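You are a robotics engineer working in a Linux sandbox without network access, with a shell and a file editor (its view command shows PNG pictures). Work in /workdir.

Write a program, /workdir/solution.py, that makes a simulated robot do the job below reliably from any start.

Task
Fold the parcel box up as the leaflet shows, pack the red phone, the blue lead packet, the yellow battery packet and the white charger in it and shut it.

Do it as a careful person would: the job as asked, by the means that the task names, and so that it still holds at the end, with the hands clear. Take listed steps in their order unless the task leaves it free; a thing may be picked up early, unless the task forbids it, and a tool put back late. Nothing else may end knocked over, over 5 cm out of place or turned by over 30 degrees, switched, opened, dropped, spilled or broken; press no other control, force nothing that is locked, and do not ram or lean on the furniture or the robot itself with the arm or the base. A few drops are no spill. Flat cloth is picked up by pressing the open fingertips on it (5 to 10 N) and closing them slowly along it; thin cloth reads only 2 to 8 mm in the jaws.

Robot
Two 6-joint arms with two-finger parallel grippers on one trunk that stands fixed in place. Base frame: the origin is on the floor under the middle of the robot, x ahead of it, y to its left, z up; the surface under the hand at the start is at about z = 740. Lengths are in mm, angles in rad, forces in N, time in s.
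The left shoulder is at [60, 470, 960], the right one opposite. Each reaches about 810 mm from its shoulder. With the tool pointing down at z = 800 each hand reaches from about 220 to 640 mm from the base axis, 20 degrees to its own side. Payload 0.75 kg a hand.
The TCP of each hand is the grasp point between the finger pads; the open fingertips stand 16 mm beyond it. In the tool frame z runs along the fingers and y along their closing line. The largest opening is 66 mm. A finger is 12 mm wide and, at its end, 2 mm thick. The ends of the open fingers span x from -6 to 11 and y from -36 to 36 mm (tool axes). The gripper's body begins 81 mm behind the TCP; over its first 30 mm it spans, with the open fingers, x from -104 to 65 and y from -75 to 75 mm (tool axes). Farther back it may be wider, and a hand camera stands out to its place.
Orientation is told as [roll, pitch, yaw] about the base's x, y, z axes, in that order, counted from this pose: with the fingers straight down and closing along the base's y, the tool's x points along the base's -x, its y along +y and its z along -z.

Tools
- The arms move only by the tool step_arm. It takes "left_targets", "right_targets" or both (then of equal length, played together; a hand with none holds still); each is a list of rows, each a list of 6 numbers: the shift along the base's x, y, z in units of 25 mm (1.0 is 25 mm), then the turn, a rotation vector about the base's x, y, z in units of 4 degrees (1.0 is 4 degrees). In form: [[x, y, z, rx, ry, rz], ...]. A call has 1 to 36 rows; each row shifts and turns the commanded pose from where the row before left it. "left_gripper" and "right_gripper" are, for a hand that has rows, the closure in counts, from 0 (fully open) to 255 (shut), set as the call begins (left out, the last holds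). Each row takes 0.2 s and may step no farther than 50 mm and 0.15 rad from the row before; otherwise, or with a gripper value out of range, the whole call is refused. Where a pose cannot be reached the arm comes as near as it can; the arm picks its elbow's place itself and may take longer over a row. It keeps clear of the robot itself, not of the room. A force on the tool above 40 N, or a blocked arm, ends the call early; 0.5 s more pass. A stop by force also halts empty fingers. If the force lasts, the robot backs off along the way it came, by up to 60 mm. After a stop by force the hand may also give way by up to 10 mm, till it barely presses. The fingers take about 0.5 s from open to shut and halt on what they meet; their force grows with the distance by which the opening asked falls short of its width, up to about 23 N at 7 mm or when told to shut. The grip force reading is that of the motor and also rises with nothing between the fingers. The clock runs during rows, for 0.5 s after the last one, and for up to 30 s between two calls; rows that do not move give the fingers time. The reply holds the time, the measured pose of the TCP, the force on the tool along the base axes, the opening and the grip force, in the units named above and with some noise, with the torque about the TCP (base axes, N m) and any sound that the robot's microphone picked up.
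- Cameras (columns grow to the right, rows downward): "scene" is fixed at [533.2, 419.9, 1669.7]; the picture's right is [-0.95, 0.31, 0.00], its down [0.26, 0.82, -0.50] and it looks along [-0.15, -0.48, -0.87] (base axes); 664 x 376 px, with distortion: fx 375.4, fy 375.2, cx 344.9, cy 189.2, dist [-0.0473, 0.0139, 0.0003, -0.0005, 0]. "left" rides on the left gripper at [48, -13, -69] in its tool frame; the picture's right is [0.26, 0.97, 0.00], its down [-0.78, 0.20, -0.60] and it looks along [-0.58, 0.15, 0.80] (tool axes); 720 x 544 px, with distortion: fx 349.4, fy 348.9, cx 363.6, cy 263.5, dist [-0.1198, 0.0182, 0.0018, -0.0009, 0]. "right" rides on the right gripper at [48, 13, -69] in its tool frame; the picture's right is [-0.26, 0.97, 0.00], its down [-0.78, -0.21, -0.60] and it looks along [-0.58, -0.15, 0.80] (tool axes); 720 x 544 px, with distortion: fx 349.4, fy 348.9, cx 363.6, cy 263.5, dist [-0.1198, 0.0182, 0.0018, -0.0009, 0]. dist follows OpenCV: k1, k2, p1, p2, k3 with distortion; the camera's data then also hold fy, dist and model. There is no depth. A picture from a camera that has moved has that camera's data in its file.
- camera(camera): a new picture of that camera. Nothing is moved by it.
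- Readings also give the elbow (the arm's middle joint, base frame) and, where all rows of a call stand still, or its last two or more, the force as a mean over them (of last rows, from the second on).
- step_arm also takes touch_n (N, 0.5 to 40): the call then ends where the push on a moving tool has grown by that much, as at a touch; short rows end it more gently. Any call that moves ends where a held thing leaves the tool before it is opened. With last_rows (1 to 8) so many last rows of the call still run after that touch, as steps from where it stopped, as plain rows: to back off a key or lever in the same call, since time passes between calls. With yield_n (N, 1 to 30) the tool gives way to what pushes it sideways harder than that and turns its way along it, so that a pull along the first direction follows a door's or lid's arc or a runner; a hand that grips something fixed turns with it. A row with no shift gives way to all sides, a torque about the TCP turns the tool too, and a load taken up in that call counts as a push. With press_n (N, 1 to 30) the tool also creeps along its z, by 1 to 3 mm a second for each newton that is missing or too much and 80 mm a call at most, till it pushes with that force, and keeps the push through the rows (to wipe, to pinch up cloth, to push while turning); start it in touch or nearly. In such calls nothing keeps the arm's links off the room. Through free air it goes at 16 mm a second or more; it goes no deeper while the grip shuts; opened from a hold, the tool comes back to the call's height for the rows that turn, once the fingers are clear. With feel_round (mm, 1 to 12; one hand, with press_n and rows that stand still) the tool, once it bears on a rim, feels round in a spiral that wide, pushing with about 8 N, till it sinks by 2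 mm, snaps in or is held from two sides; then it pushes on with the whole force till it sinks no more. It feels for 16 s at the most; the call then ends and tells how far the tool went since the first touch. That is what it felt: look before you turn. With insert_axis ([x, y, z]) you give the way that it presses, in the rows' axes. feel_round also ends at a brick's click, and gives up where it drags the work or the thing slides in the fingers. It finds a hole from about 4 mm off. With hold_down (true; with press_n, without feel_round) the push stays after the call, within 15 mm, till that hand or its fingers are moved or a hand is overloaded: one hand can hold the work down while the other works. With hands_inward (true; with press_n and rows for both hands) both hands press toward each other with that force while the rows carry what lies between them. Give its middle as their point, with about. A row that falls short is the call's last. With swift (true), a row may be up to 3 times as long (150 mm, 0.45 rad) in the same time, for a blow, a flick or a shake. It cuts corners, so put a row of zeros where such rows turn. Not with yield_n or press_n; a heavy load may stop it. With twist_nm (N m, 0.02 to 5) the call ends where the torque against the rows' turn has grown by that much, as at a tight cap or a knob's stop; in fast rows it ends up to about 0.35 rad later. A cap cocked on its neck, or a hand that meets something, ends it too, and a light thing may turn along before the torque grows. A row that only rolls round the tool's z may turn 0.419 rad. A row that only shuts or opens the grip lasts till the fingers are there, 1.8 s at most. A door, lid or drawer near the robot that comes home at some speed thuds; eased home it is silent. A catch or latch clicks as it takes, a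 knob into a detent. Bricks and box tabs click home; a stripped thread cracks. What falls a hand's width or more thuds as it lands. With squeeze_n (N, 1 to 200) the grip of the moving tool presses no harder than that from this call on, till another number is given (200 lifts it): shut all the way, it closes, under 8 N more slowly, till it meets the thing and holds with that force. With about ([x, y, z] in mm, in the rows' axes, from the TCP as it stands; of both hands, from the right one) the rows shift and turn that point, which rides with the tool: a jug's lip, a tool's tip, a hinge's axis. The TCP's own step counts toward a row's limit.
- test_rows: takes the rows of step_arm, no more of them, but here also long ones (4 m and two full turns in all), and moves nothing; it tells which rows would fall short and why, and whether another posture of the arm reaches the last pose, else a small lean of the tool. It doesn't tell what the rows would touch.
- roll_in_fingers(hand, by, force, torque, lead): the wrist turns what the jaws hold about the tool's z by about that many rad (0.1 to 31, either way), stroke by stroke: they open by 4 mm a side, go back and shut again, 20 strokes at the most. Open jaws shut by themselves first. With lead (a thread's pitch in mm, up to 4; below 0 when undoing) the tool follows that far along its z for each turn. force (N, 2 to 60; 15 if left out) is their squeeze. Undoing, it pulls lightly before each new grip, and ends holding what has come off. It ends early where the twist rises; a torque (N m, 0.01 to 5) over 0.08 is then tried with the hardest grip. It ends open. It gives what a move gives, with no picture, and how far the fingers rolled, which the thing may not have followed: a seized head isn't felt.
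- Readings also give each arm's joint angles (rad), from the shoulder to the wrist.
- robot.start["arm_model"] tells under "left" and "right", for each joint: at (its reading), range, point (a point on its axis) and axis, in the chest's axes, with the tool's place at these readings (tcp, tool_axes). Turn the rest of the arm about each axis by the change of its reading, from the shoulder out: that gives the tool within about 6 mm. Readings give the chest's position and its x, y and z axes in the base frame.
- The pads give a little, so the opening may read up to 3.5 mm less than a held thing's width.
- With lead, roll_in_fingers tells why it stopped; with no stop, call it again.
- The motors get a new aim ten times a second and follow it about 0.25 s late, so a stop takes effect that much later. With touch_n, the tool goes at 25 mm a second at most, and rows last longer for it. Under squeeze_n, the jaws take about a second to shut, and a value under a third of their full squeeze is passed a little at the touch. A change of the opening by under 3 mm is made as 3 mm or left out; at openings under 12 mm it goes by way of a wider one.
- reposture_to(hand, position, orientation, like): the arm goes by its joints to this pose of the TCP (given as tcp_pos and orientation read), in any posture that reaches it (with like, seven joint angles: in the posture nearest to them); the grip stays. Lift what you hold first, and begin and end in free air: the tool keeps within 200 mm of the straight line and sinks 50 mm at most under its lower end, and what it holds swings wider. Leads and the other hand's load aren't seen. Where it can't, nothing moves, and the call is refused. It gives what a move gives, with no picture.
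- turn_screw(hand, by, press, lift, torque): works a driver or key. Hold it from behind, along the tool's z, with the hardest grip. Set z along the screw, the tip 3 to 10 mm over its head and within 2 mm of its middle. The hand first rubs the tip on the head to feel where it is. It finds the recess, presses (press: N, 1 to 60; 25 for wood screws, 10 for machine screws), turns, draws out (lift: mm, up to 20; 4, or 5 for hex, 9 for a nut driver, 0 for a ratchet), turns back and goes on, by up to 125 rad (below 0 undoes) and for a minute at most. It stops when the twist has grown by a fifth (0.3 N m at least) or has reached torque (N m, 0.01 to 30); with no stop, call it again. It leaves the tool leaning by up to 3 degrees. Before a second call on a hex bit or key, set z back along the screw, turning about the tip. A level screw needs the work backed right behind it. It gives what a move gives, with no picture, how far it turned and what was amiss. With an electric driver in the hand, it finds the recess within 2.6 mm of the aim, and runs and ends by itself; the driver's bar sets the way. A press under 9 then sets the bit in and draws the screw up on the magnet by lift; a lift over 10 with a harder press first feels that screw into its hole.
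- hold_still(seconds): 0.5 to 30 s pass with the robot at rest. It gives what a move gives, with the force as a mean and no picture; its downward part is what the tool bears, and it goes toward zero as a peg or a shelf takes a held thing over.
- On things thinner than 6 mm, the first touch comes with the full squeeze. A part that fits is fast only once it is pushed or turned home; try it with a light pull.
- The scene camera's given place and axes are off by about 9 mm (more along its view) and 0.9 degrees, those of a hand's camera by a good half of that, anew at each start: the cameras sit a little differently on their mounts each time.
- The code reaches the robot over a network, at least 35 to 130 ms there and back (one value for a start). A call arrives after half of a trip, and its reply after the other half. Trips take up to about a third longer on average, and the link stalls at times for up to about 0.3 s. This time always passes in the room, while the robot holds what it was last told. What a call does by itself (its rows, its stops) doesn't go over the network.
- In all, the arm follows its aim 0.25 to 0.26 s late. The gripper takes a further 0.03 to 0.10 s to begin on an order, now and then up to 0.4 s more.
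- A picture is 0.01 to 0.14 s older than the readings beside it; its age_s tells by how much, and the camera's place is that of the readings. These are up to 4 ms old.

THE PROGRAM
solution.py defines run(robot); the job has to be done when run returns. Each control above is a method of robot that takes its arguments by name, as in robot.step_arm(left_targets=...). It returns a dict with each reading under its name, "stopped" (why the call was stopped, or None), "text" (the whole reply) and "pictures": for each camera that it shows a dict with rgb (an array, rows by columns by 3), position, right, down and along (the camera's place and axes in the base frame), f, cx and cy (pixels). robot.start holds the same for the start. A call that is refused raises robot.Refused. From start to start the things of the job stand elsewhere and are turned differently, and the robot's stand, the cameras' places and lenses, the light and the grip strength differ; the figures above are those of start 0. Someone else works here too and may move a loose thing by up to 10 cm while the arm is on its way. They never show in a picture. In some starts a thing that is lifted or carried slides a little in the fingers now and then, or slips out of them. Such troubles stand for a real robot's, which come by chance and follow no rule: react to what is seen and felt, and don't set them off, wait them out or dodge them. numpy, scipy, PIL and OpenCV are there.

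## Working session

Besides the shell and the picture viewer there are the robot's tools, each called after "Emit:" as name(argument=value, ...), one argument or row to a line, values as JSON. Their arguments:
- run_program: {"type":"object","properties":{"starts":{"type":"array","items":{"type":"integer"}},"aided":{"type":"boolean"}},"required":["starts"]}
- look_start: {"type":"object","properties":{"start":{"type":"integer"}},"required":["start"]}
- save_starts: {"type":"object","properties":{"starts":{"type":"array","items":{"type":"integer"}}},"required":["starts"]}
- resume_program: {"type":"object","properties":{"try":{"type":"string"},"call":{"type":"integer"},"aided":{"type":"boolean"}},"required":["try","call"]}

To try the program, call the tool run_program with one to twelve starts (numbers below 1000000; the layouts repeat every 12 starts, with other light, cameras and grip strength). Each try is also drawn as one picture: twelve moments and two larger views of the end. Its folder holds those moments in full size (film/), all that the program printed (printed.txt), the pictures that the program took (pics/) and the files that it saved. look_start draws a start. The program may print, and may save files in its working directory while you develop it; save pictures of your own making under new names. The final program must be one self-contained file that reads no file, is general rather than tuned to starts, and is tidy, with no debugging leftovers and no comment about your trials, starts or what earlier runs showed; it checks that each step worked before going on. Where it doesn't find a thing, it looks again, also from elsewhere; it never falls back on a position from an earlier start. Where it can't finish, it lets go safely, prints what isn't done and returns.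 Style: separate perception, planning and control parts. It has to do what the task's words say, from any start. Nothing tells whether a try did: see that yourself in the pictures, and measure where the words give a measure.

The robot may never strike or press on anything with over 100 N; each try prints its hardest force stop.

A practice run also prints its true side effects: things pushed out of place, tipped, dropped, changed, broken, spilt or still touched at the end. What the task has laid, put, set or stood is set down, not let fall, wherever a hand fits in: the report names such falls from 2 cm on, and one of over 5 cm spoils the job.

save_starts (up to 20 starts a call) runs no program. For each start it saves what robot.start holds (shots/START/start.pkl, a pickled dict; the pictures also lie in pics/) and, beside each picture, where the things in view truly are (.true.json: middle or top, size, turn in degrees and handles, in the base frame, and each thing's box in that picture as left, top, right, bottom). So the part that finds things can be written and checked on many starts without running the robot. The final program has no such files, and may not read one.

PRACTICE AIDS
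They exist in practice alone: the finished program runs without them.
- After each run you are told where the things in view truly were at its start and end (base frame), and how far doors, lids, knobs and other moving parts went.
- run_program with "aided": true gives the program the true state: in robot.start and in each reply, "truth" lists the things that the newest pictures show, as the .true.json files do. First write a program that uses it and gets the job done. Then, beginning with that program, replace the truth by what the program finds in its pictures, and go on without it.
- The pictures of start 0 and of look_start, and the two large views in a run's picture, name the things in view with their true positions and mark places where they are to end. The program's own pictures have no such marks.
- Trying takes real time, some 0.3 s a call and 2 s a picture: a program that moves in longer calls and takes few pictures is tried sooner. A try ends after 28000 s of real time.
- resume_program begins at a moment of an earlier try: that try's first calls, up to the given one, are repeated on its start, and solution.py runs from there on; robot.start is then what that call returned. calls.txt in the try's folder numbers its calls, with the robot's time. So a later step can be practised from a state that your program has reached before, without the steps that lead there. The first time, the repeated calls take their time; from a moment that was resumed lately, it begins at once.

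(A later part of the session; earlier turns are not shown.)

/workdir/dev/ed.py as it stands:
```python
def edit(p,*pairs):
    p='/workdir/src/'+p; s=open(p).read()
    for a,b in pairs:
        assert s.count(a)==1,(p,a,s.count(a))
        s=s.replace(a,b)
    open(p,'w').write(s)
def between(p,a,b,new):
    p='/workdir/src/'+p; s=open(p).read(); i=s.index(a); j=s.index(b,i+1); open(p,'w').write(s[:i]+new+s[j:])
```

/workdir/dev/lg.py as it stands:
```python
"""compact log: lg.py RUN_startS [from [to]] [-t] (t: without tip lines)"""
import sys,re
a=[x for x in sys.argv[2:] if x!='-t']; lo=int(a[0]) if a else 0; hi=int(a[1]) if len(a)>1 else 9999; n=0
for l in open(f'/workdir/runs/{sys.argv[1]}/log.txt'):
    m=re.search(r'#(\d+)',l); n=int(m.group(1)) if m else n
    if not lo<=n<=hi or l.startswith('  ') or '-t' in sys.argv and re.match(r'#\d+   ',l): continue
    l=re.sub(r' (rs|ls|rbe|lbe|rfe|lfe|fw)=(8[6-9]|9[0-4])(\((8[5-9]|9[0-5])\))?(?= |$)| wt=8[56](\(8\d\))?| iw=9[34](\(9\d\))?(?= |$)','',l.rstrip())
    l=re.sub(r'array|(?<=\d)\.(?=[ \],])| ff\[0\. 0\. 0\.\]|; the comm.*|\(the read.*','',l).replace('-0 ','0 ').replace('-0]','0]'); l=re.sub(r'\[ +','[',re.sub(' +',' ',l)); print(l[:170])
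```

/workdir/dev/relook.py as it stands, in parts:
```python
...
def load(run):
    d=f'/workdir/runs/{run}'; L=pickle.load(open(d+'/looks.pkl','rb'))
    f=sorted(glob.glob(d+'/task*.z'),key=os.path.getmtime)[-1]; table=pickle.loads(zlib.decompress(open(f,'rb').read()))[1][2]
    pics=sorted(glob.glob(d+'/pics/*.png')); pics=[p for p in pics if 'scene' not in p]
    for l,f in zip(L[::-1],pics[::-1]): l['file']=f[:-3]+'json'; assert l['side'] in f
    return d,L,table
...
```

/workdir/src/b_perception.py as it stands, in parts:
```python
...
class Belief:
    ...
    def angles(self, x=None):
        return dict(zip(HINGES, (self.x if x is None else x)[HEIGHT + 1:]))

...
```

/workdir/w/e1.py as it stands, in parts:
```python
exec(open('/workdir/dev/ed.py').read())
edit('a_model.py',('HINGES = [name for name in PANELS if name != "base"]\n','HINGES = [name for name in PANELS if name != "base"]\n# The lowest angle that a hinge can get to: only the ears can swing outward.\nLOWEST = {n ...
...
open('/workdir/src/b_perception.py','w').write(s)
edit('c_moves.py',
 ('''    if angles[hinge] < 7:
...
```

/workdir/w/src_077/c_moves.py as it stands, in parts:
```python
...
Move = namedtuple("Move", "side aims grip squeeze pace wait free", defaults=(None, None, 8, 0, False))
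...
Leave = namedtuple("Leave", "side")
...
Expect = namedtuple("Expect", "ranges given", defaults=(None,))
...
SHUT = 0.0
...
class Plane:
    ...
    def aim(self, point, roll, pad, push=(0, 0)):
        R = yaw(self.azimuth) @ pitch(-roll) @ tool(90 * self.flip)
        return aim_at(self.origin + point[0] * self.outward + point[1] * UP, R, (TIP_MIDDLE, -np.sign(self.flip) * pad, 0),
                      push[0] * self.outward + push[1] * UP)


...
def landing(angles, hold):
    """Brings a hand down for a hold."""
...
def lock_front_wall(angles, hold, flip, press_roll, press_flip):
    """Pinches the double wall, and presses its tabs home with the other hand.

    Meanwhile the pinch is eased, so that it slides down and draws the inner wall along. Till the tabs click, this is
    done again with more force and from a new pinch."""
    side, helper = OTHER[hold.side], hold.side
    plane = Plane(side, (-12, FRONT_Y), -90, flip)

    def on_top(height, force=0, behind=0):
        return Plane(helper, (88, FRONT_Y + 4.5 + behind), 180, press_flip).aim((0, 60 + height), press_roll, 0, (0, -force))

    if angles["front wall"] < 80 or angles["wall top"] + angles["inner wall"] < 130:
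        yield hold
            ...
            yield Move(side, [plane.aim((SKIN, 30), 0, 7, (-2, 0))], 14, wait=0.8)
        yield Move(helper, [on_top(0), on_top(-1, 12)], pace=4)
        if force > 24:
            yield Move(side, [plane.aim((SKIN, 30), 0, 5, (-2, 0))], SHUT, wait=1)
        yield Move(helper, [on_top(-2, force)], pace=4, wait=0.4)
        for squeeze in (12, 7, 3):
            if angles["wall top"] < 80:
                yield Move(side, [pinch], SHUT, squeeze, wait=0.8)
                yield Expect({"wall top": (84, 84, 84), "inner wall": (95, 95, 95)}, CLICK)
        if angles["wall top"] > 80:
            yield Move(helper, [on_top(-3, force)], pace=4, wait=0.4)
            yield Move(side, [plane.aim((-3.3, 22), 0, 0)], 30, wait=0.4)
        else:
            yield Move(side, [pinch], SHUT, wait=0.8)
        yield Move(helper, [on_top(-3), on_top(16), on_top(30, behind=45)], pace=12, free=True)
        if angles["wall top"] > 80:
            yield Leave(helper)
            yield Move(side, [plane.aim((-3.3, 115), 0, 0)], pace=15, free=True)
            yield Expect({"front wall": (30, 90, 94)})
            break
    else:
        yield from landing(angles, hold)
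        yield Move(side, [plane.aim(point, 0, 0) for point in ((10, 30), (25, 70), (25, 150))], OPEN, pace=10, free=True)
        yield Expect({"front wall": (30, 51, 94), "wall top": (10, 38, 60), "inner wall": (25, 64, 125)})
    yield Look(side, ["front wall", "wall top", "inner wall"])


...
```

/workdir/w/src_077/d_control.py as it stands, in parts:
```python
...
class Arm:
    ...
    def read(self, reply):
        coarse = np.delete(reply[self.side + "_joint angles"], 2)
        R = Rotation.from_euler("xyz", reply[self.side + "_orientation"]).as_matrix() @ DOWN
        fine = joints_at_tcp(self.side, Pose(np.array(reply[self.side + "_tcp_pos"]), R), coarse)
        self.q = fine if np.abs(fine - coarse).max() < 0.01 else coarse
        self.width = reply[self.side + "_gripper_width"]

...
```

View /workdir/w/a.png

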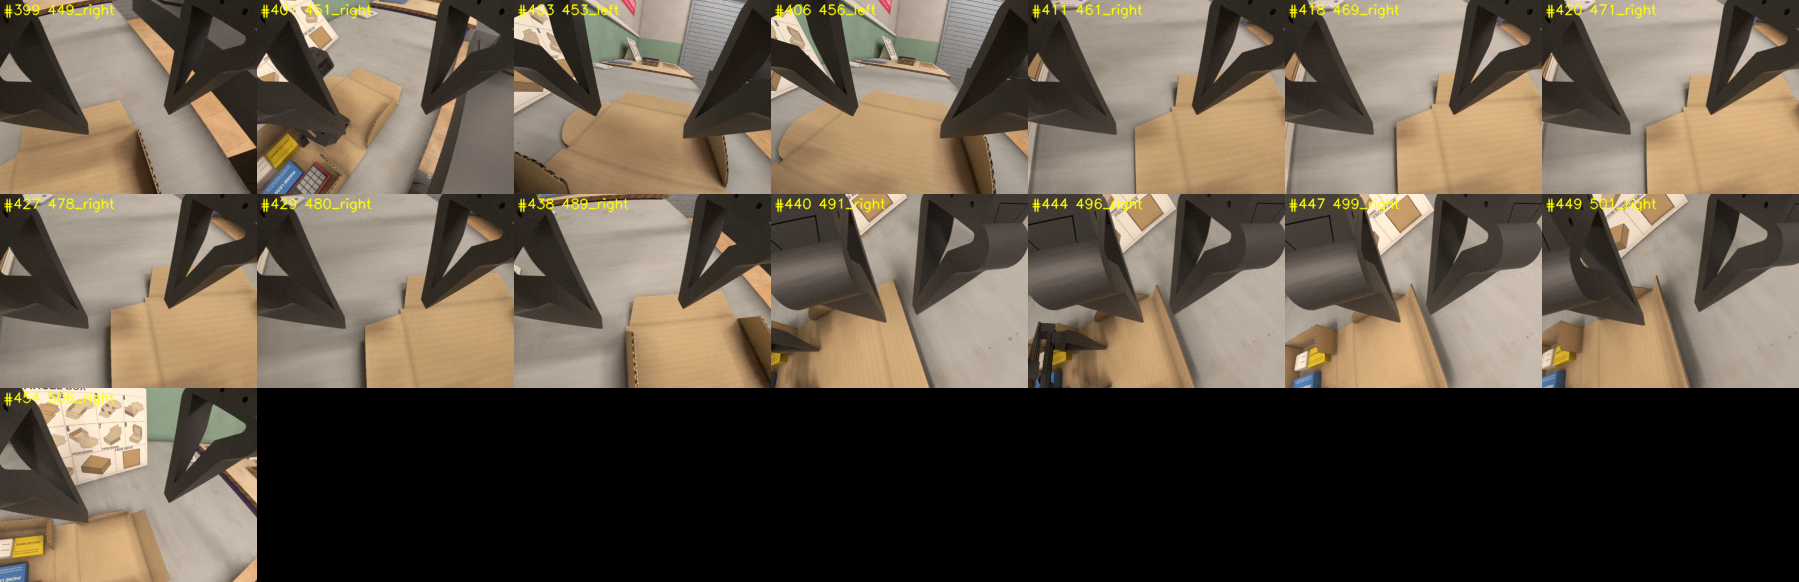

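```bash
cd /workdir && sed -n 304p runs/075_start36/texts.txt | cut -c1-900; awk '/^#30[0-8] /' runs/075_start36/log.txt | cut -c1-260; cat > w/wt.py <<'EOF'
import re,glob
for d in sorted(glob.glob('/workdir/runs/07[25]_start*')):
    T=open(d+'/texts.txt').read().split('\n'); cl=[int(m[1]) for t in T if 'click' in t.lower() and (m:=re.match(r'#(\d+)',t))]
    if not cl: print(d,'none'); continue
    o={}
    for l in open(d+'/log.txt'):
        m=re.match(r'#(\d+) ',l); w=re.search(r' wt=(-?\d+)',l)
        if m and w and cl[0]-4<=int(m[1])<=cl[0]+6: o.setdefault(int(m[1])-cl[0],w[1])
    sq=re.search(r"squeeze_n': (\d+)",T[cl[0]-1]); print(d[-11:],len(cl),sq and sq[1],o)
EOF
python w/wt.py
```

```text
#304 step_arm {'left_targets': ([3.0, -2.0, -0.0, -0.0, -0.0, -1.0], 5), 'left_gripper': 255, 'squeeze_n': 12} | time: 741.6 | left_tcp_pos: [444.1, 60.0, 783.6] | left_orientation: [-0.044, 0.019, -0.057] | left_ft_force: [-6.7, 7.7, 17.2] | left_mean force: [-9.13, 9.51, 16.83] | left_wrist_torque: [0.28, 0.2, -0.07] | left_gripper_width: 8.8 | left_grasp_force: 13.9 | left_joint angles: [0.801, 0.942, 0.0, 0.986, 0.049, 1.199, 0.726] | left_elbow: [252.7, 270.1, 1088.0] | right_tcp_pos: [332.8, 81.9, 813.7] | right_orientation: [-0.634, 0.012, 1.466] | right_ft_force: [-0.4, 2.4, 26.7] | right_mean force: [0.57, 2.56, 26.35] | right_wrist_torque: [-0.16, -0.1, -0.11] | right_gripper_width: 0.0 | right_grasp_force: 24.0 | right_joint angles: [1.304, 1.107, 0.0, 0.689, -0.653, 1.306, -0.003] | right_elbow: [137.9, -186.1, 1041.0] | left joints allow a turn about the tool's z of: [3.665,
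#300 look r ok d[-1.  3.  1.] fw=90 wt=59 iw=121(121?) rs=91 rbe=90 rfe=90 ls=92 lbe=89 lfe=90
#301   r [ 88. -79.  65.] e[ 0.  1. -4.] F[ 3. 18.  2.] ff[0. 0. 0.] w0 g24
#302   r [ 88. -80.  62.] e[0. 0. 1.] F[-0. -9. 20.] ff[  0.   0. -12.] w0 g24
#303   r [ 88. -80.  62.] e[-0.  0.  2.] F[-1. -5. 30.] ff[  0.   0. -24.] w0 g24
#304 !  ['heard: click, click']
#304   l [-16. -78.  26.] e[-1. -1.  2.] F[ 8. -7. 17.] ff[ 0.  0. -8.] w9 g14
#305   r [ 88. -79.  59.] e[-0.  1.  1.] F[ -1. -10.  28.] ff[  0.   0. -24.] w0 g24
#306   l [-16. -79.  20.] e[-1. -1. -3.] F[-9.  9. -4.] ff[0. 0. 0.] w30 g0
#307   r [ 87. -37.  92.] e[-1. -2.  1.] F[ -0. -13.  -2.] ff[0. 0. 0.] w0 g24
072_start12 1 3 {6: '84'}
072_start13 1 12 {-4: '59', 6: '84'}
072_start14 1 12 {-4: '58', 6: '83'}
072_start15 1 12 {-4: '59', 6: '82'}
072_start16 1 12 {-4: '59', 6: '83'}
072_start17 1 12 {-4: '58', 6: '88'}
072_start18 1 12 {-4: '59', 6: '83'}
072_start19 1 12 {-4: '59', 6: '87'}
/workdir/runs/072_start20 none
072_start21 1 12 {-4: '58', 6: '84'}
072_start22 1 12 {-4: '59', 6: '82'}
072_start23 1 12 {-4: '59', 6: '86'}
075_start36 1 12 {-4: '59', 6: '87'}
075_start37 1 12 {-4: '59', 6: '85'}
075_start38 1 7 {6: '87'}
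075_start39 1 12 {6: '85'}
075_start40 1 12 {-4: '59', 6: '82'}
075_start41 1 3 {6: '86'}
075_start42 1 12 {-4: '59', 6: '85'}
075_start43 1 7 {6: '85'}
075_start44 1 12 {-4: '59', 6: '83'}
075_start45 1 12 {-4: '59', 6: '84'}
075_start46 1 12 {-4: '59', 6: '87'}
075_start47 1 12 {-4: '59', 6: '83'}
```

```bash
cd /workdir && cat dev/build.py | head -60; ls dev; grep -n "^==\|^--\|lock" runs/075_start40/log.txt | head -20; grep -n "resume\|stop" dev/harness.py 2>/dev/null | head -20
```

```text
"""build.py final | build.py dev 'resume=(run,task),stop=N,fix=False'"""
import glob,sys
src=''.join(open(f).read() for f in sorted(glob.glob('/workdir/src/*.py')))
if sys.argv[1]=='final': open('/workdir/solution.py','w').write(src)
else:
    src+='\n'+open('/workdir/dev/hook.py').read()
    open('/workdir/solution.py','w').write(f"import sys,types\nSRC={src!r}\ndef run(robot):\n    m=sys.modules['prog']=types.ModuleType('prog'); import linecache; linecache.cache['prog']=(0,None,SRC.splitlines(True),'prog'); exec(compile(SRC,'prog','exec'),m.__dict__); m.dev_run(robot,{' '.join(sys.argv[2:])})\n")
__pycache__
build.py
cam.py
clear.py
close_ok.py
ctl.py
dry.py
dry2.py
ed.py
ends.py
evalu.py
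exp.py
exp_survey.py
flatfit.py
hook.py
kin.py
lg.py
lib.py
mc.py
pics.py
refind.py
relook.py
resurvey.py
sheet.py
snap.py
state.py
t1.py
t2.py
t3.py
t4.py
t5.py
t6.py
t7.py
t8.py
veto.py
1:== 0 find the box and the things #0 t0
6:== 1 fold up the right side #14 t87
41:== 2 fold up the left side #52 t202
70:== 3 turn in the right back ear #83 t269
85:== 4 turn in the left back ear #99 t319
97:== 5 turn in the right front ear #112 t358
112:== 6 turn in the left front ear #128 t400
143:== 7 crease the inner wall #163 t495
164:== 8 raise the front wall #185 t557
177:== 9 lock the front wall #199 t600
206:== 10 raise the back wall #229 t684
244:== 11 pack the things #269 t816
317:== 12 fold in the right wing #350 t1013
348:== 13 fold in the left wing #385 t1114
374:== 14 crease the tuck flap #413 t1177
381:== 15 shut the lid #419 t1202
430:== end #482 t1382
```

```bash
cd /workdir && cat dev/hook.py | cut -c1-220 | sed -n 1,140p; python dev/lg.py 075_start40 199 229
```

```text
import pickle, time, zlib, traceback, os
np.set_printoptions(precision=0, suppress=True, linewidth=250)
def short(k): return ''.join(w[0] for w in k.split()) if ' ' in k else k
class Proxy:
    def __init__(s, robot, n=0): s.r=robot; s.start=robot.start; s.Refused=robot.Refused; s.n=n; s.truth={}; s.last=robot.start; s.note(robot.start)
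    def note(s, r):
        if r.get('truth'): s.truth={t['name'].replace('parcel box ','').replace('lid wing','wing').replace('lid flap','flap'):t for t in r['truth']}
    def __getattr__(s, name):
        def call(**k):
            r=getattr(s.r,name)(**k); s.n+=1; s.last=r; s.note(r)
            with open('texts.txt','a') as f: print(f'#{s.n}',name,{a:(np.round(np.sum(v,0)*([25]*3+[4]*3)).tolist(),len(v)) if 'targets' in a else v for a,v in k.items()},'|',r['text'].split('truth')[0].replace('\n',' | 
            extra=[l for l in r['text'].split('\n') if l.startswith('heard') or 'short by' in l]
            if r['stopped'] or extra: LOG(f"#{s.n} ! {(r['stopped'] or '')[:90]} {str(extra).replace('hand out of reach, approached as far as the arm can:','')}")
            return r
        return call
def LOG(*a):
    with open('log.txt','a') as f: print(*a,file=f)
def dev_run(robot, resume=None, stop=None, fix=False, most=4, calls=600, peek=None, drop=None):
    P=Proxy(robot); job=Job(P); first=0; looks=[]; T0=time.time()
    if resume:
        first=resume[1]; P.n,state=pickle.loads(zlib.decompress(open(f'/workdir/runs/{resume[0]}/task{first}.z','rb').read()))
        for obj,d in zip((job.rig,job.belief,job.belief.table,job.hands),state): vars(obj).update(d)
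    b,h,rig=job.belief,job.hands,job.rig; n0=P.n
    for k,g in b.unsure.items():
        if len(g)==2: b.unsure[k]=Guess(*g,b.angle(k),0.)
    def state(): return [{k:v for k,v in vars(o).items() if k not in('robot','rig','belief','planner','table') and not callable(v)} for o in (rig,b,b.table,h)]
    def errs():
        T=P.truth; o=''
        if 'parcel box' in T: t=T['parcel box']; o=f"d{np.r_[b.spot[:2]-t['centre'][:2],wrap(b.spot[2]-t['yaw'])]} "
        return o+' '.join(f"{short(k)}={T[k]['now']:.0f}"+(f"({b.angle(k):.0f}{'?'*(k in b.unsure)})" if abs(b.angle(k)-T[k]['now'])>2.5 or k in b.unsure else '') for k in HINGES if k in T and (abs(T[k]['now'])>2 or abs(
    view0=rig.view
    def view(side,reply=None):
        v=view0(side,reply)
        looks.append(dict(n=P.n,side=side,joints=v.joints,widths=v.widths,gains=rig.gains[side],truth=P.truth,load=h.loads[side],belief=pickle.dumps({k:v for k,v in vars(b).items() if k!='table' and not callable(v)})))
        return v
    rig.view=view; obs0=h.observe
    def observe(side,search=False):
        t=time.process_time(); v,ok=obs0(side,search); LOG(f"#{P.n} look {side[0]} {'ok' if ok else 'BAD'} {errs()}"+(f' t{time.process_time()-t:.0f}' if time.process_time()-t>4 else ''))
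        if fix:
            for k in HINGES:
                if k in P.truth and k not in b.unsure and abs(P.truth[k]['now']-b.angle(k))>6 and b.doubt(k)>0: b.expect(k,P.truth[k]['now'],3); LOG('   FIXED',k)
            h.angles.update(b.angles())
        return v,ok
    h.observe=observe; fol0=h.follow
    def follow(side,aims,*a,**k):
        try: fol0(side,aims,*a,**k)
        finally: f=b.frame; arm=rig.arms[side]; tip=h.tip(side); LOG(f"#{P.n}   {side[0]} {(tip.p-f.p)@f.R} e{(tip.p-aims[-1].p)@f.R} F{np.array(P.last[side+'_ft_force'])@f.R} ff{aims[-1].force@f.R} w{arm.width:.0f} g{P.
    def follow2(side,aims,*a,**k):
        follow(side,aims,*a,**k)
        if peek and peek[0]<=P.n<=peek[1]: P.camera(camera='scene'); LOG('      peek',errs())
    h.follow=follow2
    def traced(obj,name,say):
        f0=getattr(obj,name)
        def f(*a):
            r=f0(*a); LOG(f'#{P.n} {name}',say(r,*a)); return r
        setattr(obj,name,f)
    def thing(r,name,views):
        t=P.truth.get(name); s=b.things.get(name)
        return name,r,s,b.packed.get(name),t and (t['centre'],t['yaw'],t['tilt'])
    traced(b,'find',thing)
    traced(h,'drag',lambda r,holds,way:f"{[tuple(x[:7]) for x in holds]} {way[0]} {way[-1]} got {b.spot}"); traced(h,'hold',lambda r,*holds:f'{[tuple(x[:7]) for x in holds]} {b.spot}')
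    if drop is not None:
        rng=np.random.default_rng(int(abs(robot.start['left_tcp_pos'][0]*10+robot.start['right_tcp_pos'][1]*1000))); victims=[list(THINGS)[k] for k in rng.permutation(4)[:drop]]; app0=h.approach
        def approach(side,aim,grip):
            app0(side,aim,grip)
            if h.loads[side] and h.taken[side][0] in victims:
                victims.remove(h.taken[side][0]); load=h.loads[side]; off=np.r_[rng.normal(0,1,2)*rng.choice([0,12,25]),15]; a=h.aimed(side); a=Aim(a.p+off,a.R,np.zeros(3),np.zeros(3))
                h.follow(side,[a],free=True); h.follow(side,[a],OPEN,wait=.6,free=True); h.follow(side,[a],SHUT,wait=.6,free=True); h.loads[side]=load
                LOG('FORCED DROP',h.taken[side][0],off@b.frame.R); raise Stopped('forced drop')
        h.approach=approach
    rec0=job.recover
    troubles=[]
    def recover(t,*a):
        LOG(f'#{P.n} TROUBLE',t); troubles.append(t)
        if len(troubles)>most or P.n-n0>calls: raise RuntimeError('too much trouble')
        return rec0(t,*a)
    job.recover=recover; marks=[]
    try:
        for k,(name,f) in list(enumerate(job.tasks()))[first:stop]:
            open(f'task{k}.z','wb').write(zlib.compress(pickle.dumps((P.n,state())))); LOG(f'== {k} {name} #{P.n} t{time.time()-T0:.0f}'); marks.append(k)
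            f()
        print('DONE')
    except Exception as e:
        print('FAILED in',marks[-1],repr(e)); LOG('FAILED',traceback.format_exc())
    try:
        open(f'task{marks[-1]+1}.z','wb').write(zlib.compress(pickle.dumps((P.n,state())))); LOG(f'== end #{P.n} t{time.time()-T0:.0f}')
        job.let_go()
        for side in SIDES: h.park(side)
    except Exception as e: print('let go',repr(e))
    pickle.dump(looks,open('looks.pkl','wb'))
#199 look l ok d[7 -1 0] fw=45 wt=9 iw=31
== 9 lock the front wall #199 t600
#200 r [0 62 82] e[0 0 0] F[-5 -6 -3] w12 g0
#202 look r ok d[6 -1 -1] fw=45 wt=9 iw=31
#203 r [0 71 14] e[0 2 -1] F[3 5 3] w12 g0
#204 r [-1 70 8] e[-1 0 1] F[0 0 28] ff[0 0 -19] w12 g0
#204 hold [('right', 'base', 0, 76, -90, 33, 0)] [407 -16 176]
#206 look l ok d[8 0 -1] fw=44 wt=9 iw=31
#207 l [-15 -171 71] e[0 -1 0] F[-2 1 3] w43 g0
#208 l [-16 -74 52] e[-1 0 2] F[5 -4 5] w43 g0
#209 l [-16 -66 51] e[-1 1 2] F[8 -11 5] ff[0 3 -2] w36 g2
#210 l [-16 -68 45] e[-1 0 5] F[-2 -2 9] ff[0 3 -2] w32 g3
#211 ! stopped in row 2 (left hand): the held thing left the tool
#212 l [-17 -71 36] e[-2 0 2] F[6 -8 8] ff[0 3 -2] w25 g2
#213 ! stopped in row 4 (left hand): the held thing left the tool
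#214 l [-14 -72 26] e[1 2 -1] F[2 -5 7] ff[0 3 -2] w19 g10
#215 l [-14 -76 24] e[1 2 3] F[8 -10 7] ff[0 2 0] w12 g17
#216 l [-15 -78 23] e[0 -1 0] F[9 -8 15] ff[0 0 -8] w8 g26
#217 r [2 121 78] e[1 1 -4] F[-5 -5 -4] w12 g0
#219 look r ok d[7 0 0] wt=59 iw=121(121?)
#220 r [88 -77 66] e[0 3 -4] F[3 13 2] w0 g21
#221 r [88 -80 61] e[0 0 0] F[3 12 16] ff[0 0 -12] w0 g21
#222 r [87 -80 61] e[-1 0 1] F[-1 -6 30] ff[0 0 -24] w0 g21
#223 ! ['heard: click, click']
#223 l [-14 -79 20] e[1 -2 -3] F[9 -10 11] ff[0 0 -8] w9 g12
#224 r [87 -79 59] e[-1 1 0] F[0 2 27] ff[0 0 -24] w0 g21
#225 l [-15 -79 21] e[0 0 -3] F[-8 9 -3] w30 g0
#226 r [87 -38 92] e[-1 -3 1] F[-2 -12 -3] w0 g22
#228 l [-15 -80 113] e[0 -1 -3] F[1 -1 -4] w30 g0
#229 look l ok d[9 0 0] wt=82 iw=97
== 10 raise the back wall #229 t684
```

```bash
cd /workdir && cat > w/e.py <<'EOF'
exec(open('/workdir/dev/ed.py').read())
edit('c_moves.py',("""            yield Move(side, [plane.aim((-3.3, 22), 0, 0)], 30, wait=0.4)
        else:
""","""            yield Move(side, [plane.aim((-3.3, 22), 0, 0)], 30, wait=0.4)
            yield Move(helper, [on_top(-3), on_top(5), on_top(5, behind=4), on_top(-1, 8, 4), on_top(-2, 22, 4)], pace=4, wait=0.4)
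        else:
"""))
EOF
python w/e.py && grep -n "FRONT_Y" src/a_model.py | head; sed -n 62,78p src/c_moves.py; python dev/build.py dev 'resume=("075_start40",9),stop=10,peek=(221,228)'
```

```text
231:FRONT_Y, TOP_Y, INNER_Y, INNER_EDGE = -81.7, -136.7, -143.3, -196.2
265:        "base": panel(None, (0, 0), (0, 1), strip(SIDE_X, FRONT_Y, BACK_Y)),
266:        "front wall": panel("base", (0, FRONT_Y), (0, -1), strip(102.8, FRONT_Y, TOP_Y)),


class Plane:
    """Aims in the upright plane across a hinge: u runs outward from the hinge, z up from it.

    The fingers close along u. Roll tips the wrist inward; pad tells how far outward from between the fingers
    the meant point lies; flip turns the hand about its fingers by that many quarter turns, about one either way."""

    def __init__(self, side, hinge, azimuth, flip):
        self.side, self.azimuth, self.flip = side, azimuth, flip
        self.origin, self.outward = np.r_[hinge, SKIN], np.r_[cos_sin(azimuth), 0]

    def aim(self, point, roll, pad, push=(0, 0)):
        R = yaw(self.azimuth) @ pitch(-roll) @ tool(90 * self.flip)
        return aim_at(self.origin + point[0] * self.outward + point[1] * UP, R, (TIP_MIDDLE, -np.sign(self.flip) * pad, 0),
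                      push[0] * self.outward + push[1] * UP)
```

Emit:
resume_program(
  try="075_start40",
  call=199,
  aided=true,
)

```text
start 40: the program ran to its end; ended at 545 s after 36 calls; force stops 0; side effects: none; picture: runs/079_start40/film.png
truly, at the start (base frame, mm): parcel box middle [411.0, -31.0, 741.0], turned 153.0 degrees; red phone middle [316.0, 262.0, 748.0], turned -175.0 degrees; parcel box inside top [410.0, -33.0, 743.0], turned 153.0 degrees; blue lead packet middle [455.0, 350.0, 750.0], turned -151.0 degrees; yellow battery packet middle [593.0, 163.0, 748.0], turned -94.0 degrees; white charger middle [544.0, 335.0, 752.0], turned 88.0 degrees; parcel box right front ear middle [345.0, 123.0, 741.0], turned to -0.0 degrees (shut 90.0, open 0.0); parcel box right back ear middle [247.0, -69.0, 741.0], turned to 0.0 degrees (shut 90.0, open 0.0); parcel box right side middle [296.0, 27.0, 741.0], turned to 0.0 degrees (shut 90.0, open 0.0); parcel box inner wall middle [488.0, 121.0, 741.0], turned to -0.0 degrees (shut 90.0, open 0.0); parcel box back wall middle [362.0, -128.0, 741.0], turned to -0.0 degrees (shut 90.0, open 0.0); parcel box wall top middle [474.0, 94.0, 741.0], turned to -0.0 degrees (shut 90.0, open 0.0); parcel box right lid wing middle [208.0, -171.0, 741.0], turned to 0.0 degrees (shut 90.0, open 0.0); parcel box front wall middle [460.0, 66.0, 741.0], turned to -0.0 degrees (shut 90.0, open 0.0); parcel box lid middle [315.0, -221.0, 741.0], turned to -0.0 degrees (shut 90.0, open 0.0); parcel box left back ear middle [477.0, -185.0, 741.0], turned to 0.0 degrees (shut 90.0, open 0.0)
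truly, at the end (base frame, mm): parcel box middle [402.0, -15.0, 742.0], turned 176.0 degrees; red phone middle [330.0, 302.0, 748.0], turned -180.0 degrees; parcel box inside top [402.0, -17.0, 743.0], turned 176.0 degrees; blue lead packet middle [455.0, 350.0, 750.0], turned -151.0 degrees; yellow battery packet middle [593.0, 163.0, 748.0], turned -94.0 degrees; white charger middle [544.0, 335.0, 752.0], turned 88.0 degrees; parcel box lid flap middle [381.0, -327.0, 742.0], turned to 0.4 degrees (shut 90.0, open 0.0); parcel box right lid wing middle [270.0, -223.0, 742.0], turned to 0.3 degrees (shut 90.0, open 0.0); parcel box lid middle [388.0, -228.0, 741.0], turned to 0.0 degrees (shut 90.0, open 0.0)
truly, parts that move: parcel box right front ear turns from 90 (shut) to 0 (open) degrees: -0 at the start, -51.2 to 155.8 on the way, 89.6 at the end; parcel box right back ear turns from 90 (shut) to 0 (open) degrees: 0 at the start, -51.1 to 156.4 on the way, 89.6 at the end; parcel box right side turns from 90 (shut) to 0 (open) degrees: 0 at the start, 0 to 152.8 on the way, 90.8 at the end; parcel box inner wall turns from 90 (shut) to 0 (open) degrees: -0 at the start, -5.2 to 154.6 on the way, 93.7 at the end; parcel box back wall turns from 90 (shut) to 0 (open) degrees: -0 at the start, -0.9 to 0.9 on the way, -0 at the end; parcel box wall top turns from 90 (shut) to 0 (open) degrees: -0 at the start, -0.2 to 85.9 on the way, 85.5 at the end; parcel box right lid wing turns from 90 (shut) to 0 (open) degrees: 0 at the start, 0 to 0.3 on the way, 0.3 at the end; parcel box front wall turns from 90 (shut) to 0 (open) degrees: -0 at the start, -0.2 to 90.6 on the way, 89.5 at the end
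DONE
```

```bash
cd /workdir; python dev/lg.py 079_start40 217 240; grep peek runs/079_start40/log.txt
```

```text
#217 r [2 120 79] e[1 1 -3] F[-6 -5 -5] w12 g0
#219 look r ok d[6 -1 0] wt=59 iw=120(121?)
#220 r [88 -79 67] e[0 2 -3] F[2 7 2] w0 g22
#221 r [88 -80 61] e[0 0 0] F[3 11 16] ff[0 0 -12] w0 g21
#223 r [87 -80 60] e[-1 0 1] F[-3 -11 31] ff[0 0 -24] w0 g21
#225 ! ['heard: click, click']
#225 l [-17 -79 26] e[-2 -2 3] F[5 -5 14] ff[0 0 -8] w9 g12
#227 r [88 -79 58] e[0 1 0] F[1 9 26] ff[0 0 -24] w0 g21
#229 l [-16 -80 21] e[-1 -2 -2] F[-8 7 -3] w30 g0
#230 r [89 -76 58] e[1 0 -1] F[0 -2 26] ff[0 0 -22] w0 g21
#231 r [88 -36 92] e[0 -1 0] F[-4 -13 -2] w0 g21
#233 l [-16 -81 113] e[0 -3 -3] F[1 -1 -4] w30 g0
#234 look l ok d[7 0 0]
== end #234 t72
      peek d[ 6. -1.  0.] fw=90 wt=60 iw=120 rs=91 rbe=90 rfe=90 ls=91 lbe=90 lfe=90
      peek d[ 6. -1.  0.] fw=90 wt=61(58) iw=119 rs=91 rbe=90 rfe=90 ls=91 lbe=90 lfe=90
      peek d[ 6. -1.  0.] fw=90 wt=83(58) iw=97(121) rs=91 rbe=90 rfe=90 ls=91 lbe=90 lfe=90
      peek d[ 6. -1.  0.] fw=90 wt=85 iw=96 rs=91 rbe=90 rfe=90 ls=91 lbe=90 lfe=90
```

```bash
cd /workdir && python dev/build.py dev 'resume=("075_start40",9),stop=10,peek=(225,226)'
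```

```text
(no output)
```

Emit:
resume_program(
  try="075_start40",
  call=199,
  aided=true,
)

```text
start 40: the program ran to its end; ended at 543 s after 32 calls; force stops 0; side effects: none; picture: runs/080_start40/film.png
truly, at the start (base frame, mm): parcel box middle [411.0, -31.0, 741.0], turned 153.0 degrees; red phone middle [316.0, 262.0, 748.0], turned -175.0 degrees; parcel box inside top [410.0, -33.0, 743.0], turned 153.0 degrees; blue lead packet middle [455.0, 350.0, 750.0], turned -151.0 degrees; yellow battery packet middle [593.0, 163.0, 748.0], turned -94.0 degrees; white charger middle [544.0, 335.0, 752.0], turned 88.0 degrees; parcel box right front ear middle [345.0, 123.0, 741.0], turned to -0.0 degrees (shut 90.0, open 0.0); parcel box right back ear middle [247.0, -69.0, 741.0], turned to 0.0 degrees (shut 90.0, open 0.0); parcel box right side middle [296.0, 27.0, 741.0], turned to 0.0 degrees (shut 90.0, open 0.0); parcel box inner wall middle [488.0, 121.0, 741.0], turned to -0.0 degrees (shut 90.0, open 0.0); parcel box back wall middle [362.0, -128.0, 741.0], turned to -0.0 degrees (shut 90.0, open 0.0); parcel box wall top middle [474.0, 94.0, 741.0], turned to -0.0 degrees (shut 90.0, open 0.0); parcel box right lid wing middle [208.0, -171.0, 741.0], turned to 0.0 degrees (shut 90.0, open 0.0); parcel box front wall middle [460.0, 66.0, 741.0], turned to -0.0 degrees (shut 90.0, open 0.0); parcel box lid middle [315.0, -221.0, 741.0], turned to -0.0 degrees (shut 90.0, open 0.0); parcel box left back ear middle [477.0, -185.0, 741.0], turned to 0.0 degrees (shut 90.0, open 0.0)
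truly, at the end (base frame, mm): parcel box middle [401.0, -14.0, 742.0], turned 176.0 degrees; red phone middle [330.0, 302.0, 748.0], turned -180.0 degrees; parcel box inside top [401.0, -16.0, 743.0], turned 176.0 degrees; blue lead packet middle [455.0, 350.0, 750.0], turned -151.0 degrees; yellow battery packet middle [593.0, 163.0, 748.0], turned -94.0 degrees; white charger middle [544.0, 335.0, 752.0], turned 88.0 degrees; parcel box lid flap middle [380.0, -326.0, 742.0], turned to 0.4 degrees (shut 90.0, open 0.0); parcel box right lid wing middle [269.0, -222.0, 742.0], turned to 0.3 degrees (shut 90.0, open 0.0); parcel box lid middle [387.0, -227.0, 741.0], turned to 0.0 degrees (shut 90.0, open 0.0)
truly, parts that move: parcel box right front ear turns from 90 (shut) to 0 (open) degrees: -0 at the start, -0 to 91.6 on the way, 89.6 at the end; parcel box right back ear turns from 90 (shut) to 0 (open) degrees: 0 at the start, 0 to 89.6 on the way, 89.6 at the end; parcel box right side turns from 90 (shut) to 0 (open) degrees: 0 at the start, 0 to 90.8 on the way, 90.8 at the end; parcel box inner wall turns from 90 (shut) to 0 (open) degrees: -0 at the start, -0 to 135.4 on the way, 91 at the end; parcel box back wall turns from 90 (shut) to 0 (open) degrees: -0 at the start, -1.4 to 0.1 on the way, -0 at the end; parcel box wall top turns from 90 (shut) to 0 (open) degrees: -0 at the start, -0 to 88.4 on the way, 88.3 at the end; parcel box right lid wing turns from 90 (shut) to 0 (open) degrees: 0 at the start, 0 to 0.3 on the way, 0.3 at the end; parcel box front wall turns from 90 (shut) to 0 (open) degrees: -0 at the start, -0 to 90.6 on the way, 89.5 at the end
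DONE
```

```bash
cd /workdir; python dev/lg.py 080_start40 217 240; grep peek runs/080_start40/log.txt
```

```text
#218 look r ok d[7 0 -1] wt=59 iw=121(121?)
#219 r [88 -78 66] e[0 2 -4] F[3 12 2] w0 g21
#220 r [88 -79 61] e[0 1 0] F[2 5 17] ff[0 0 -12] w0 g21
#221 r [88 -79 60] e[0 1 1] F[2 6 27] ff[0 0 -24] w0 g22
#222 ! ['heard: click, click']
#222 l [-17 -79 26] e[-2 -2 2] F[6 -8 12] ff[0 0 -8] w9 g13
#223 r [88 -79 58] e[0 2 0] F[1 1 28] ff[0 0 -24] w0 g21
#224 l [-15 -80 23] e[0 -1 0] F[-9 10 -4] w30 g0
#225 r [89 -76 58] e[1 0 -2] F[-1 -11 27] ff[0 0 -22] w0 g22
#227 r [87 -36 92] e[-1 -1 1] F[-3 -12 -2] w0 g21
#229 l [-15 -80 115] e[0 -2 -1] F[1 -1 -6] w30 g0
#230 look l ok d[6 0 0] wt=88(84) iw=91(95)
== end #230 t70
      peek d[ 8. -1.  0.] fw=90 wt=88(84) iw=91(95) rs=91 rbe=90 rfe=90 ls=91 lbe=90 lfe=90
```

```bash
cd /workdir && cat > w/e.py <<'EOF'
exec(open('/workdir/dev/ed.py').read())
between('c_moves.py','''        if angles["wall top"] > 80:
            yield Move(helper, [on_top(-3, force)]''','''    else:
        yield from landing(angles, hold)
        yield Move(side, [plane.aim(point, 0, 0) for point in ((10, 30)''','''        if angles["wall top"] > 80:
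            yield Move(helper, [on_top(-3, force)], pace=4, wait=0.4)
            yield Move(side, [plane.aim((-3.3, 22), 0, 0)], 30, wait=0.4)
            yield Move(helper, [on_top(-3), on_top(5), on_top(5, 0, 4), on_top(-1, 8, 4), on_top(-2, 22, 4)], pace=4, wait=0.4)
            yield Move(helper, [on_top(-2, 0, 4), on_top(16), on_top(30, behind=45)], pace=12, free=True)
            yield Leave(helper)
            yield Move(side, [plane.aim((-3.3, 115), 0, 0)], pace=15, free=True)
            yield Expect({"front wall": (30, 90, 94)})
            break
        yield Move(side, [pinch], SHUT, wait=0.8)
        yield Move(helper, [on_top(-3), on_top(16), on_top(30, behind=45)], pace=12, free=True)
''')
edit('c_moves.py',("done again with more force and from a new pinch.","done again with more force and from a new pinch. A last press on the top's inner edge seats them fully."),
('{"wall top": (84, 84, 84), "inner wall": (95, 95, 95)}','{"wall top": (86, 86, 86), "inner wall": (93, 93, 93)}'))
EOF
python w/e.py; sed -n 286,319p src/c_moves.py; sed -n 104,158p src/c_moves.py; sed -n 350,380p src/c_moves.py; sed -n 592,620p src/c_moves.py; for d in runs/07[25]_start*; do python - $d <<'EOF'
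import sys,pickle
try: L=pickle.load(open(sys.argv[1]+'/looks.pkl','rb'))
except Exception: sys.exit()
o={}
for l in L:
    for k in ('right wing','left wing','flap','lid','back wall'):
        if k in l['truth']: o.setdefault(k,[]).append(round(l['truth'][k]['now']))
print(sys.argv[1][5:],{k:(v[-12:-11],v[-1]) for k,v in o.items()})
EOF
done
```

```text
    yield Expect({"front wall": (90, 90, 90), "wall top": (58, 58, 58), "inner wall": (-45, 121, 123)})
    yield Approach(helper, on_top(30, behind=45), OPEN)
    for force in (24, 27, 29, 30) if angles["inner wall"] > 100 else ():
        yield Expect({"inner wall": (121, 121, 121)})
        yield Move(helper, [on_top(14), on_top(8)], SHUT, free=True)
        if force > 24:
            yield Move(side, [plane.aim((SKIN, 30), 0, 7, (-2, 0))], 14, wait=0.8)
        yield Move(helper, [on_top(0), on_top(-1, 12)], pace=4)
        if force > 24:
            yield Move(side, [plane.aim((SKIN, 30), 0, 5, (-2, 0))], SHUT, wait=1)
        yield Move(helper, [on_top(-2, force)], pace=4, wait=0.4)
        for squeeze in (12, 7, 3):
            if angles["wall top"] < 80:
                yield Move(side, [pinch], SHUT, squeeze, wait=0.8)
                yield Expect({"wall top": (86, 86, 86), "inner wall": (93, 93, 93)}, CLICK)
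        if angles["wall top"] > 80:
            yield Move(helper, [on_top(-3, force)], pace=4, wait=0.4)
            yield Move(side, [plane.aim((-3.3, 22), 0, 0)], 30, wait=0.4)
            yield Move(helper, [on_top(-3), on_top(5), on_top(5, 0, 4), on_top(-1, 8, 4), on_top(-2, 22, 4)], pace=4, wait=0.4)
            yield Move(helper, [on_top(-2, 0, 4), on_top(16), on_top(30, behind=45)], pace=12, free=True)
            yield Leave(helper)
            yield Move(side, [plane.aim((-3.3, 115), 0, 0)], pace=15, free=True)
            yield Expect({"front wall": (30, 90, 94)})
            break
        yield Move(side, [pinch], SHUT, wait=0.8)
        yield Move(helper, [on_top(-3), on_top(16), on_top(30, behind=45)], pace=12, free=True)
    else:
        yield from landing(angles, hold)
        yield Move(side, [plane.aim(point, 0, 0) for point in ((10, 30), (25, 70), (25, 150))], OPEN, pace=10, free=True)
        yield Expect({"front wall": (30, 51, 94), "wall top": (10, 38, 60), "inner wall": (25, 64, 125)})
    yield Look(side, ["front wall", "wall top", "inner wall"])


def lid_point(wall, lid, radius, behind=SKIN):
def pinch_up(angles, hinge, plane, length, inset, roll=32):
    """Starts a crease: one fingertip presses just inside it, the other squeezes the panel's edge and lifts it."""
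    side, span = plane.side, length + inset - 2

    def at(roll, width, force=0, rise=0, pull=0):
        return plane.aim((-inset - 1, SKIN + rise), roll, -width / 2 - 1, (-pull, -force))

    for _ in range(3):
        if angles[hinge] < 7:
            yield Approach(side, at(-2, OPEN, rise=45), OPEN)
        if angles[hinge] >= 7:
            return
        yield Move(side, [at(-2, OPEN, rise=8)], pace=12, free=True)
        yield Move(side, [at(-2, OPEN), at(-2, OPEN, 20)], pace=3)
        yield Move(side, [at(-2, span + 2, 22, pull=4)], span - 18, 18, wait=0.8)
        yield Move(side, [at(0.6 * roll, span - 1, 20, pull=4), at(roll, span - 3, 18, pull=3)], wait=4)
        yield Move(side, [at(0.7 * roll, span, 8), at(0.4 * roll, span, 4)], squeeze=6)
        yield Move(side, [at(0.2 * roll, OPEN, rise=3), at(-2, OPEN, rise=8), at(-2, OPEN, rise=45)], OPEN, free=True)
        yield Expect({hinge: (-2, 14, 36)})
        yield Look(side, [hinge])
    if angles[hinge] < 7:
        raise Trouble(f"the {hinge} does not come up")


def sweep_over(plane, length, start, end, radius, width=OPEN, roll=-2):
    """Takes a raised panel by its edge with the outer finger's pad, and over to the end angle."""
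    def at(point):
        return plane.aim(point, roll, width / 2)

    height, start = along(length, start)[1], start if start > 45 else min(start, 12)
    edge = along(length, start)
    beside = np.array([edge[0] + 9, max(edge[1] - 12, 1)])
    yield Approach(plane.side, at((beside[0], height + 32)), width)
    yield Move(plane.side, [at(beside + (0, 10))], pace=12, free=True)
    path = [beside]
    for angle in [*np.arange(start, end - 3, 10), end]:
        if angle <= 90:
            u, z = along(length - 7, angle)
            path.append((u, max(z - 1.5 * (length - 7 - radius), 1)))
        else:
            path.append(along(radius, angle, SKIN))
    yield Move(plane.side, [at(point) for point in path], pace=9)


def overfold(angles, hinge, plane, length, upright, rest):
    """Folds a panel so far past the rest angle that it springs back to it."""
    radius, end = length - 12, min((rest + 1) / 0.6, 172)
    yield from sweep_over(plane, length, angles[hinge], end, radius)
    yield Push(plane.side, plane.aim(along(radius, end, SKIN), -2, OPEN / 2, along(1, end + 90)), 6)
    back = [along(radius, angle, 3) for angle in np.arange(end - 20, 105, -20)]
    back += [(-upright, radius), (-upright, length + 8), (15, length + 45)]
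    yield Move(plane.side, [plane.aim(point, -2, OPEN / 2) for point in back], pace=14, free=True)
    yield Expect({hinge: (min(angles[hinge], 70) - 20, rest, 120)})


def fold_wing(angles, sx, hold, flip):
    name, plane = wing_name(sx), Plane(OTHER[hold.side], (sx * WING_X, 257), 90 - 90 * sx, flip)
    yield hold
    yield from pinch_up(angles, name, plane, WING_LENGTH, 11)
    yield from overfold(angles, name, plane, WING_LENGTH, 12, 101)
    yield Look(plane.side, [name])


def fold_flap(angles, hold, flip):
    side, length = OTHER[hold.side], FLAP_EDGE - FLAP_Y
    plane = Plane(side, (0, FLAP_Y), 90, flip)

    def at(point, force=0):
        return plane.aim(point, -25, 12, (-force, 0))

    def at_edge(angle, depth, force=0, gap=0):
        return at(along(length, angle) + (0.47 * depth + gap, -depth), force)

    yield hold
    yield from pinch_up(angles, "flap", plane, length, 10)
    start = angles["flap"]
    depth = min(9, along(length, start)[1] - 2)
    yield Approach(side, raised(at_edge(start, depth, gap=12), 50), 24)
    yield Move(side, [at_edge(start, depth, gap=12)], pace=12, free=True)
    rise = [at_edge(start, depth, 3), *(at_edge(angle, 9, 3) for angle in (22, 35, 50) if angle > start + 3)]
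    yield Move(side, rise + [at(along(37, angle, SKIN), 2) for angle in (65, 80, 95, 108)], pace=7, wait=4)
    yield Move(side, [at((8, 40)), at((22, 62)), at((40, 110))], pace=12, free=True)
    yield Expect({"flap": (10, 60, 90)})
    yield Look(side, ["flap"])



def front_steps():
    near, middle, far = ([Hold("right", "base", 0, y, -90, lean, 0, 12) for lean in (33, 25)] for y in (20, 36, 76))
    return [Step("crease the inner wall", {"inner wall": 55}, variants(crease_inner_wall, near + middle, FLIPS), False),
            Step("raise the front wall", {"front wall": 28}, variants(raise_front_wall, near, FLIPS)),
            Step("lock the front wall", {"front wall": 83, "wall top": 65, "inner wall": 85},
                 variants(lock_front_wall, far, FLIPS, (34, 27), FLIPS))]


def back_step():
    holds = [Hold("left", "base", 0, 8, 90, lean, 180) for lean in (33, 25)]
    return Step("raise the back wall", {"back wall": 22, "lid": 7}, variants(raise_back_wall, holds, FLIPS))


def lid_steps():
    def holds(x):
        return [Hold("left", "lid", x, 164, 90, lean) for lean in (33, 25)]

    wings = [Step(f"fold in the {wing_name(sx)}", {wing_name(sx): 93}, variants(fold_wing, [sx], holds(-8 * sx), SKEWED))
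             for sx in (1, -1)]
    return [*wings, Step("crease the tuck flap", {"flap": 45}, variants(fold_flap, holds(8), FLIPS)),
            Step("shut the lid", {"back wall": 82, "lid": 86}, variants(shut_lid, ["left"], FLIPS, FLIPS))]


FOLDING = [side_step(1), side_step(-1), *(ear_step(sx, sy) for sy in (1, -1) for sx in (1, -1)), *front_steps(), back_step()]
CLOSING = lid_steps()
072_start20 {'right wing': ([1], 1), 'back wall': ([0], 0), 'left wing': ([0], 0), 'flap': ([], 0), 'lid': ([0], 0)}
075_start43 {'back wall': ([42], 42), 'right wing': ([0], 0), 'left wing': ([0], 0), 'lid': ([16], 16), 'flap': ([17], 17)}
```

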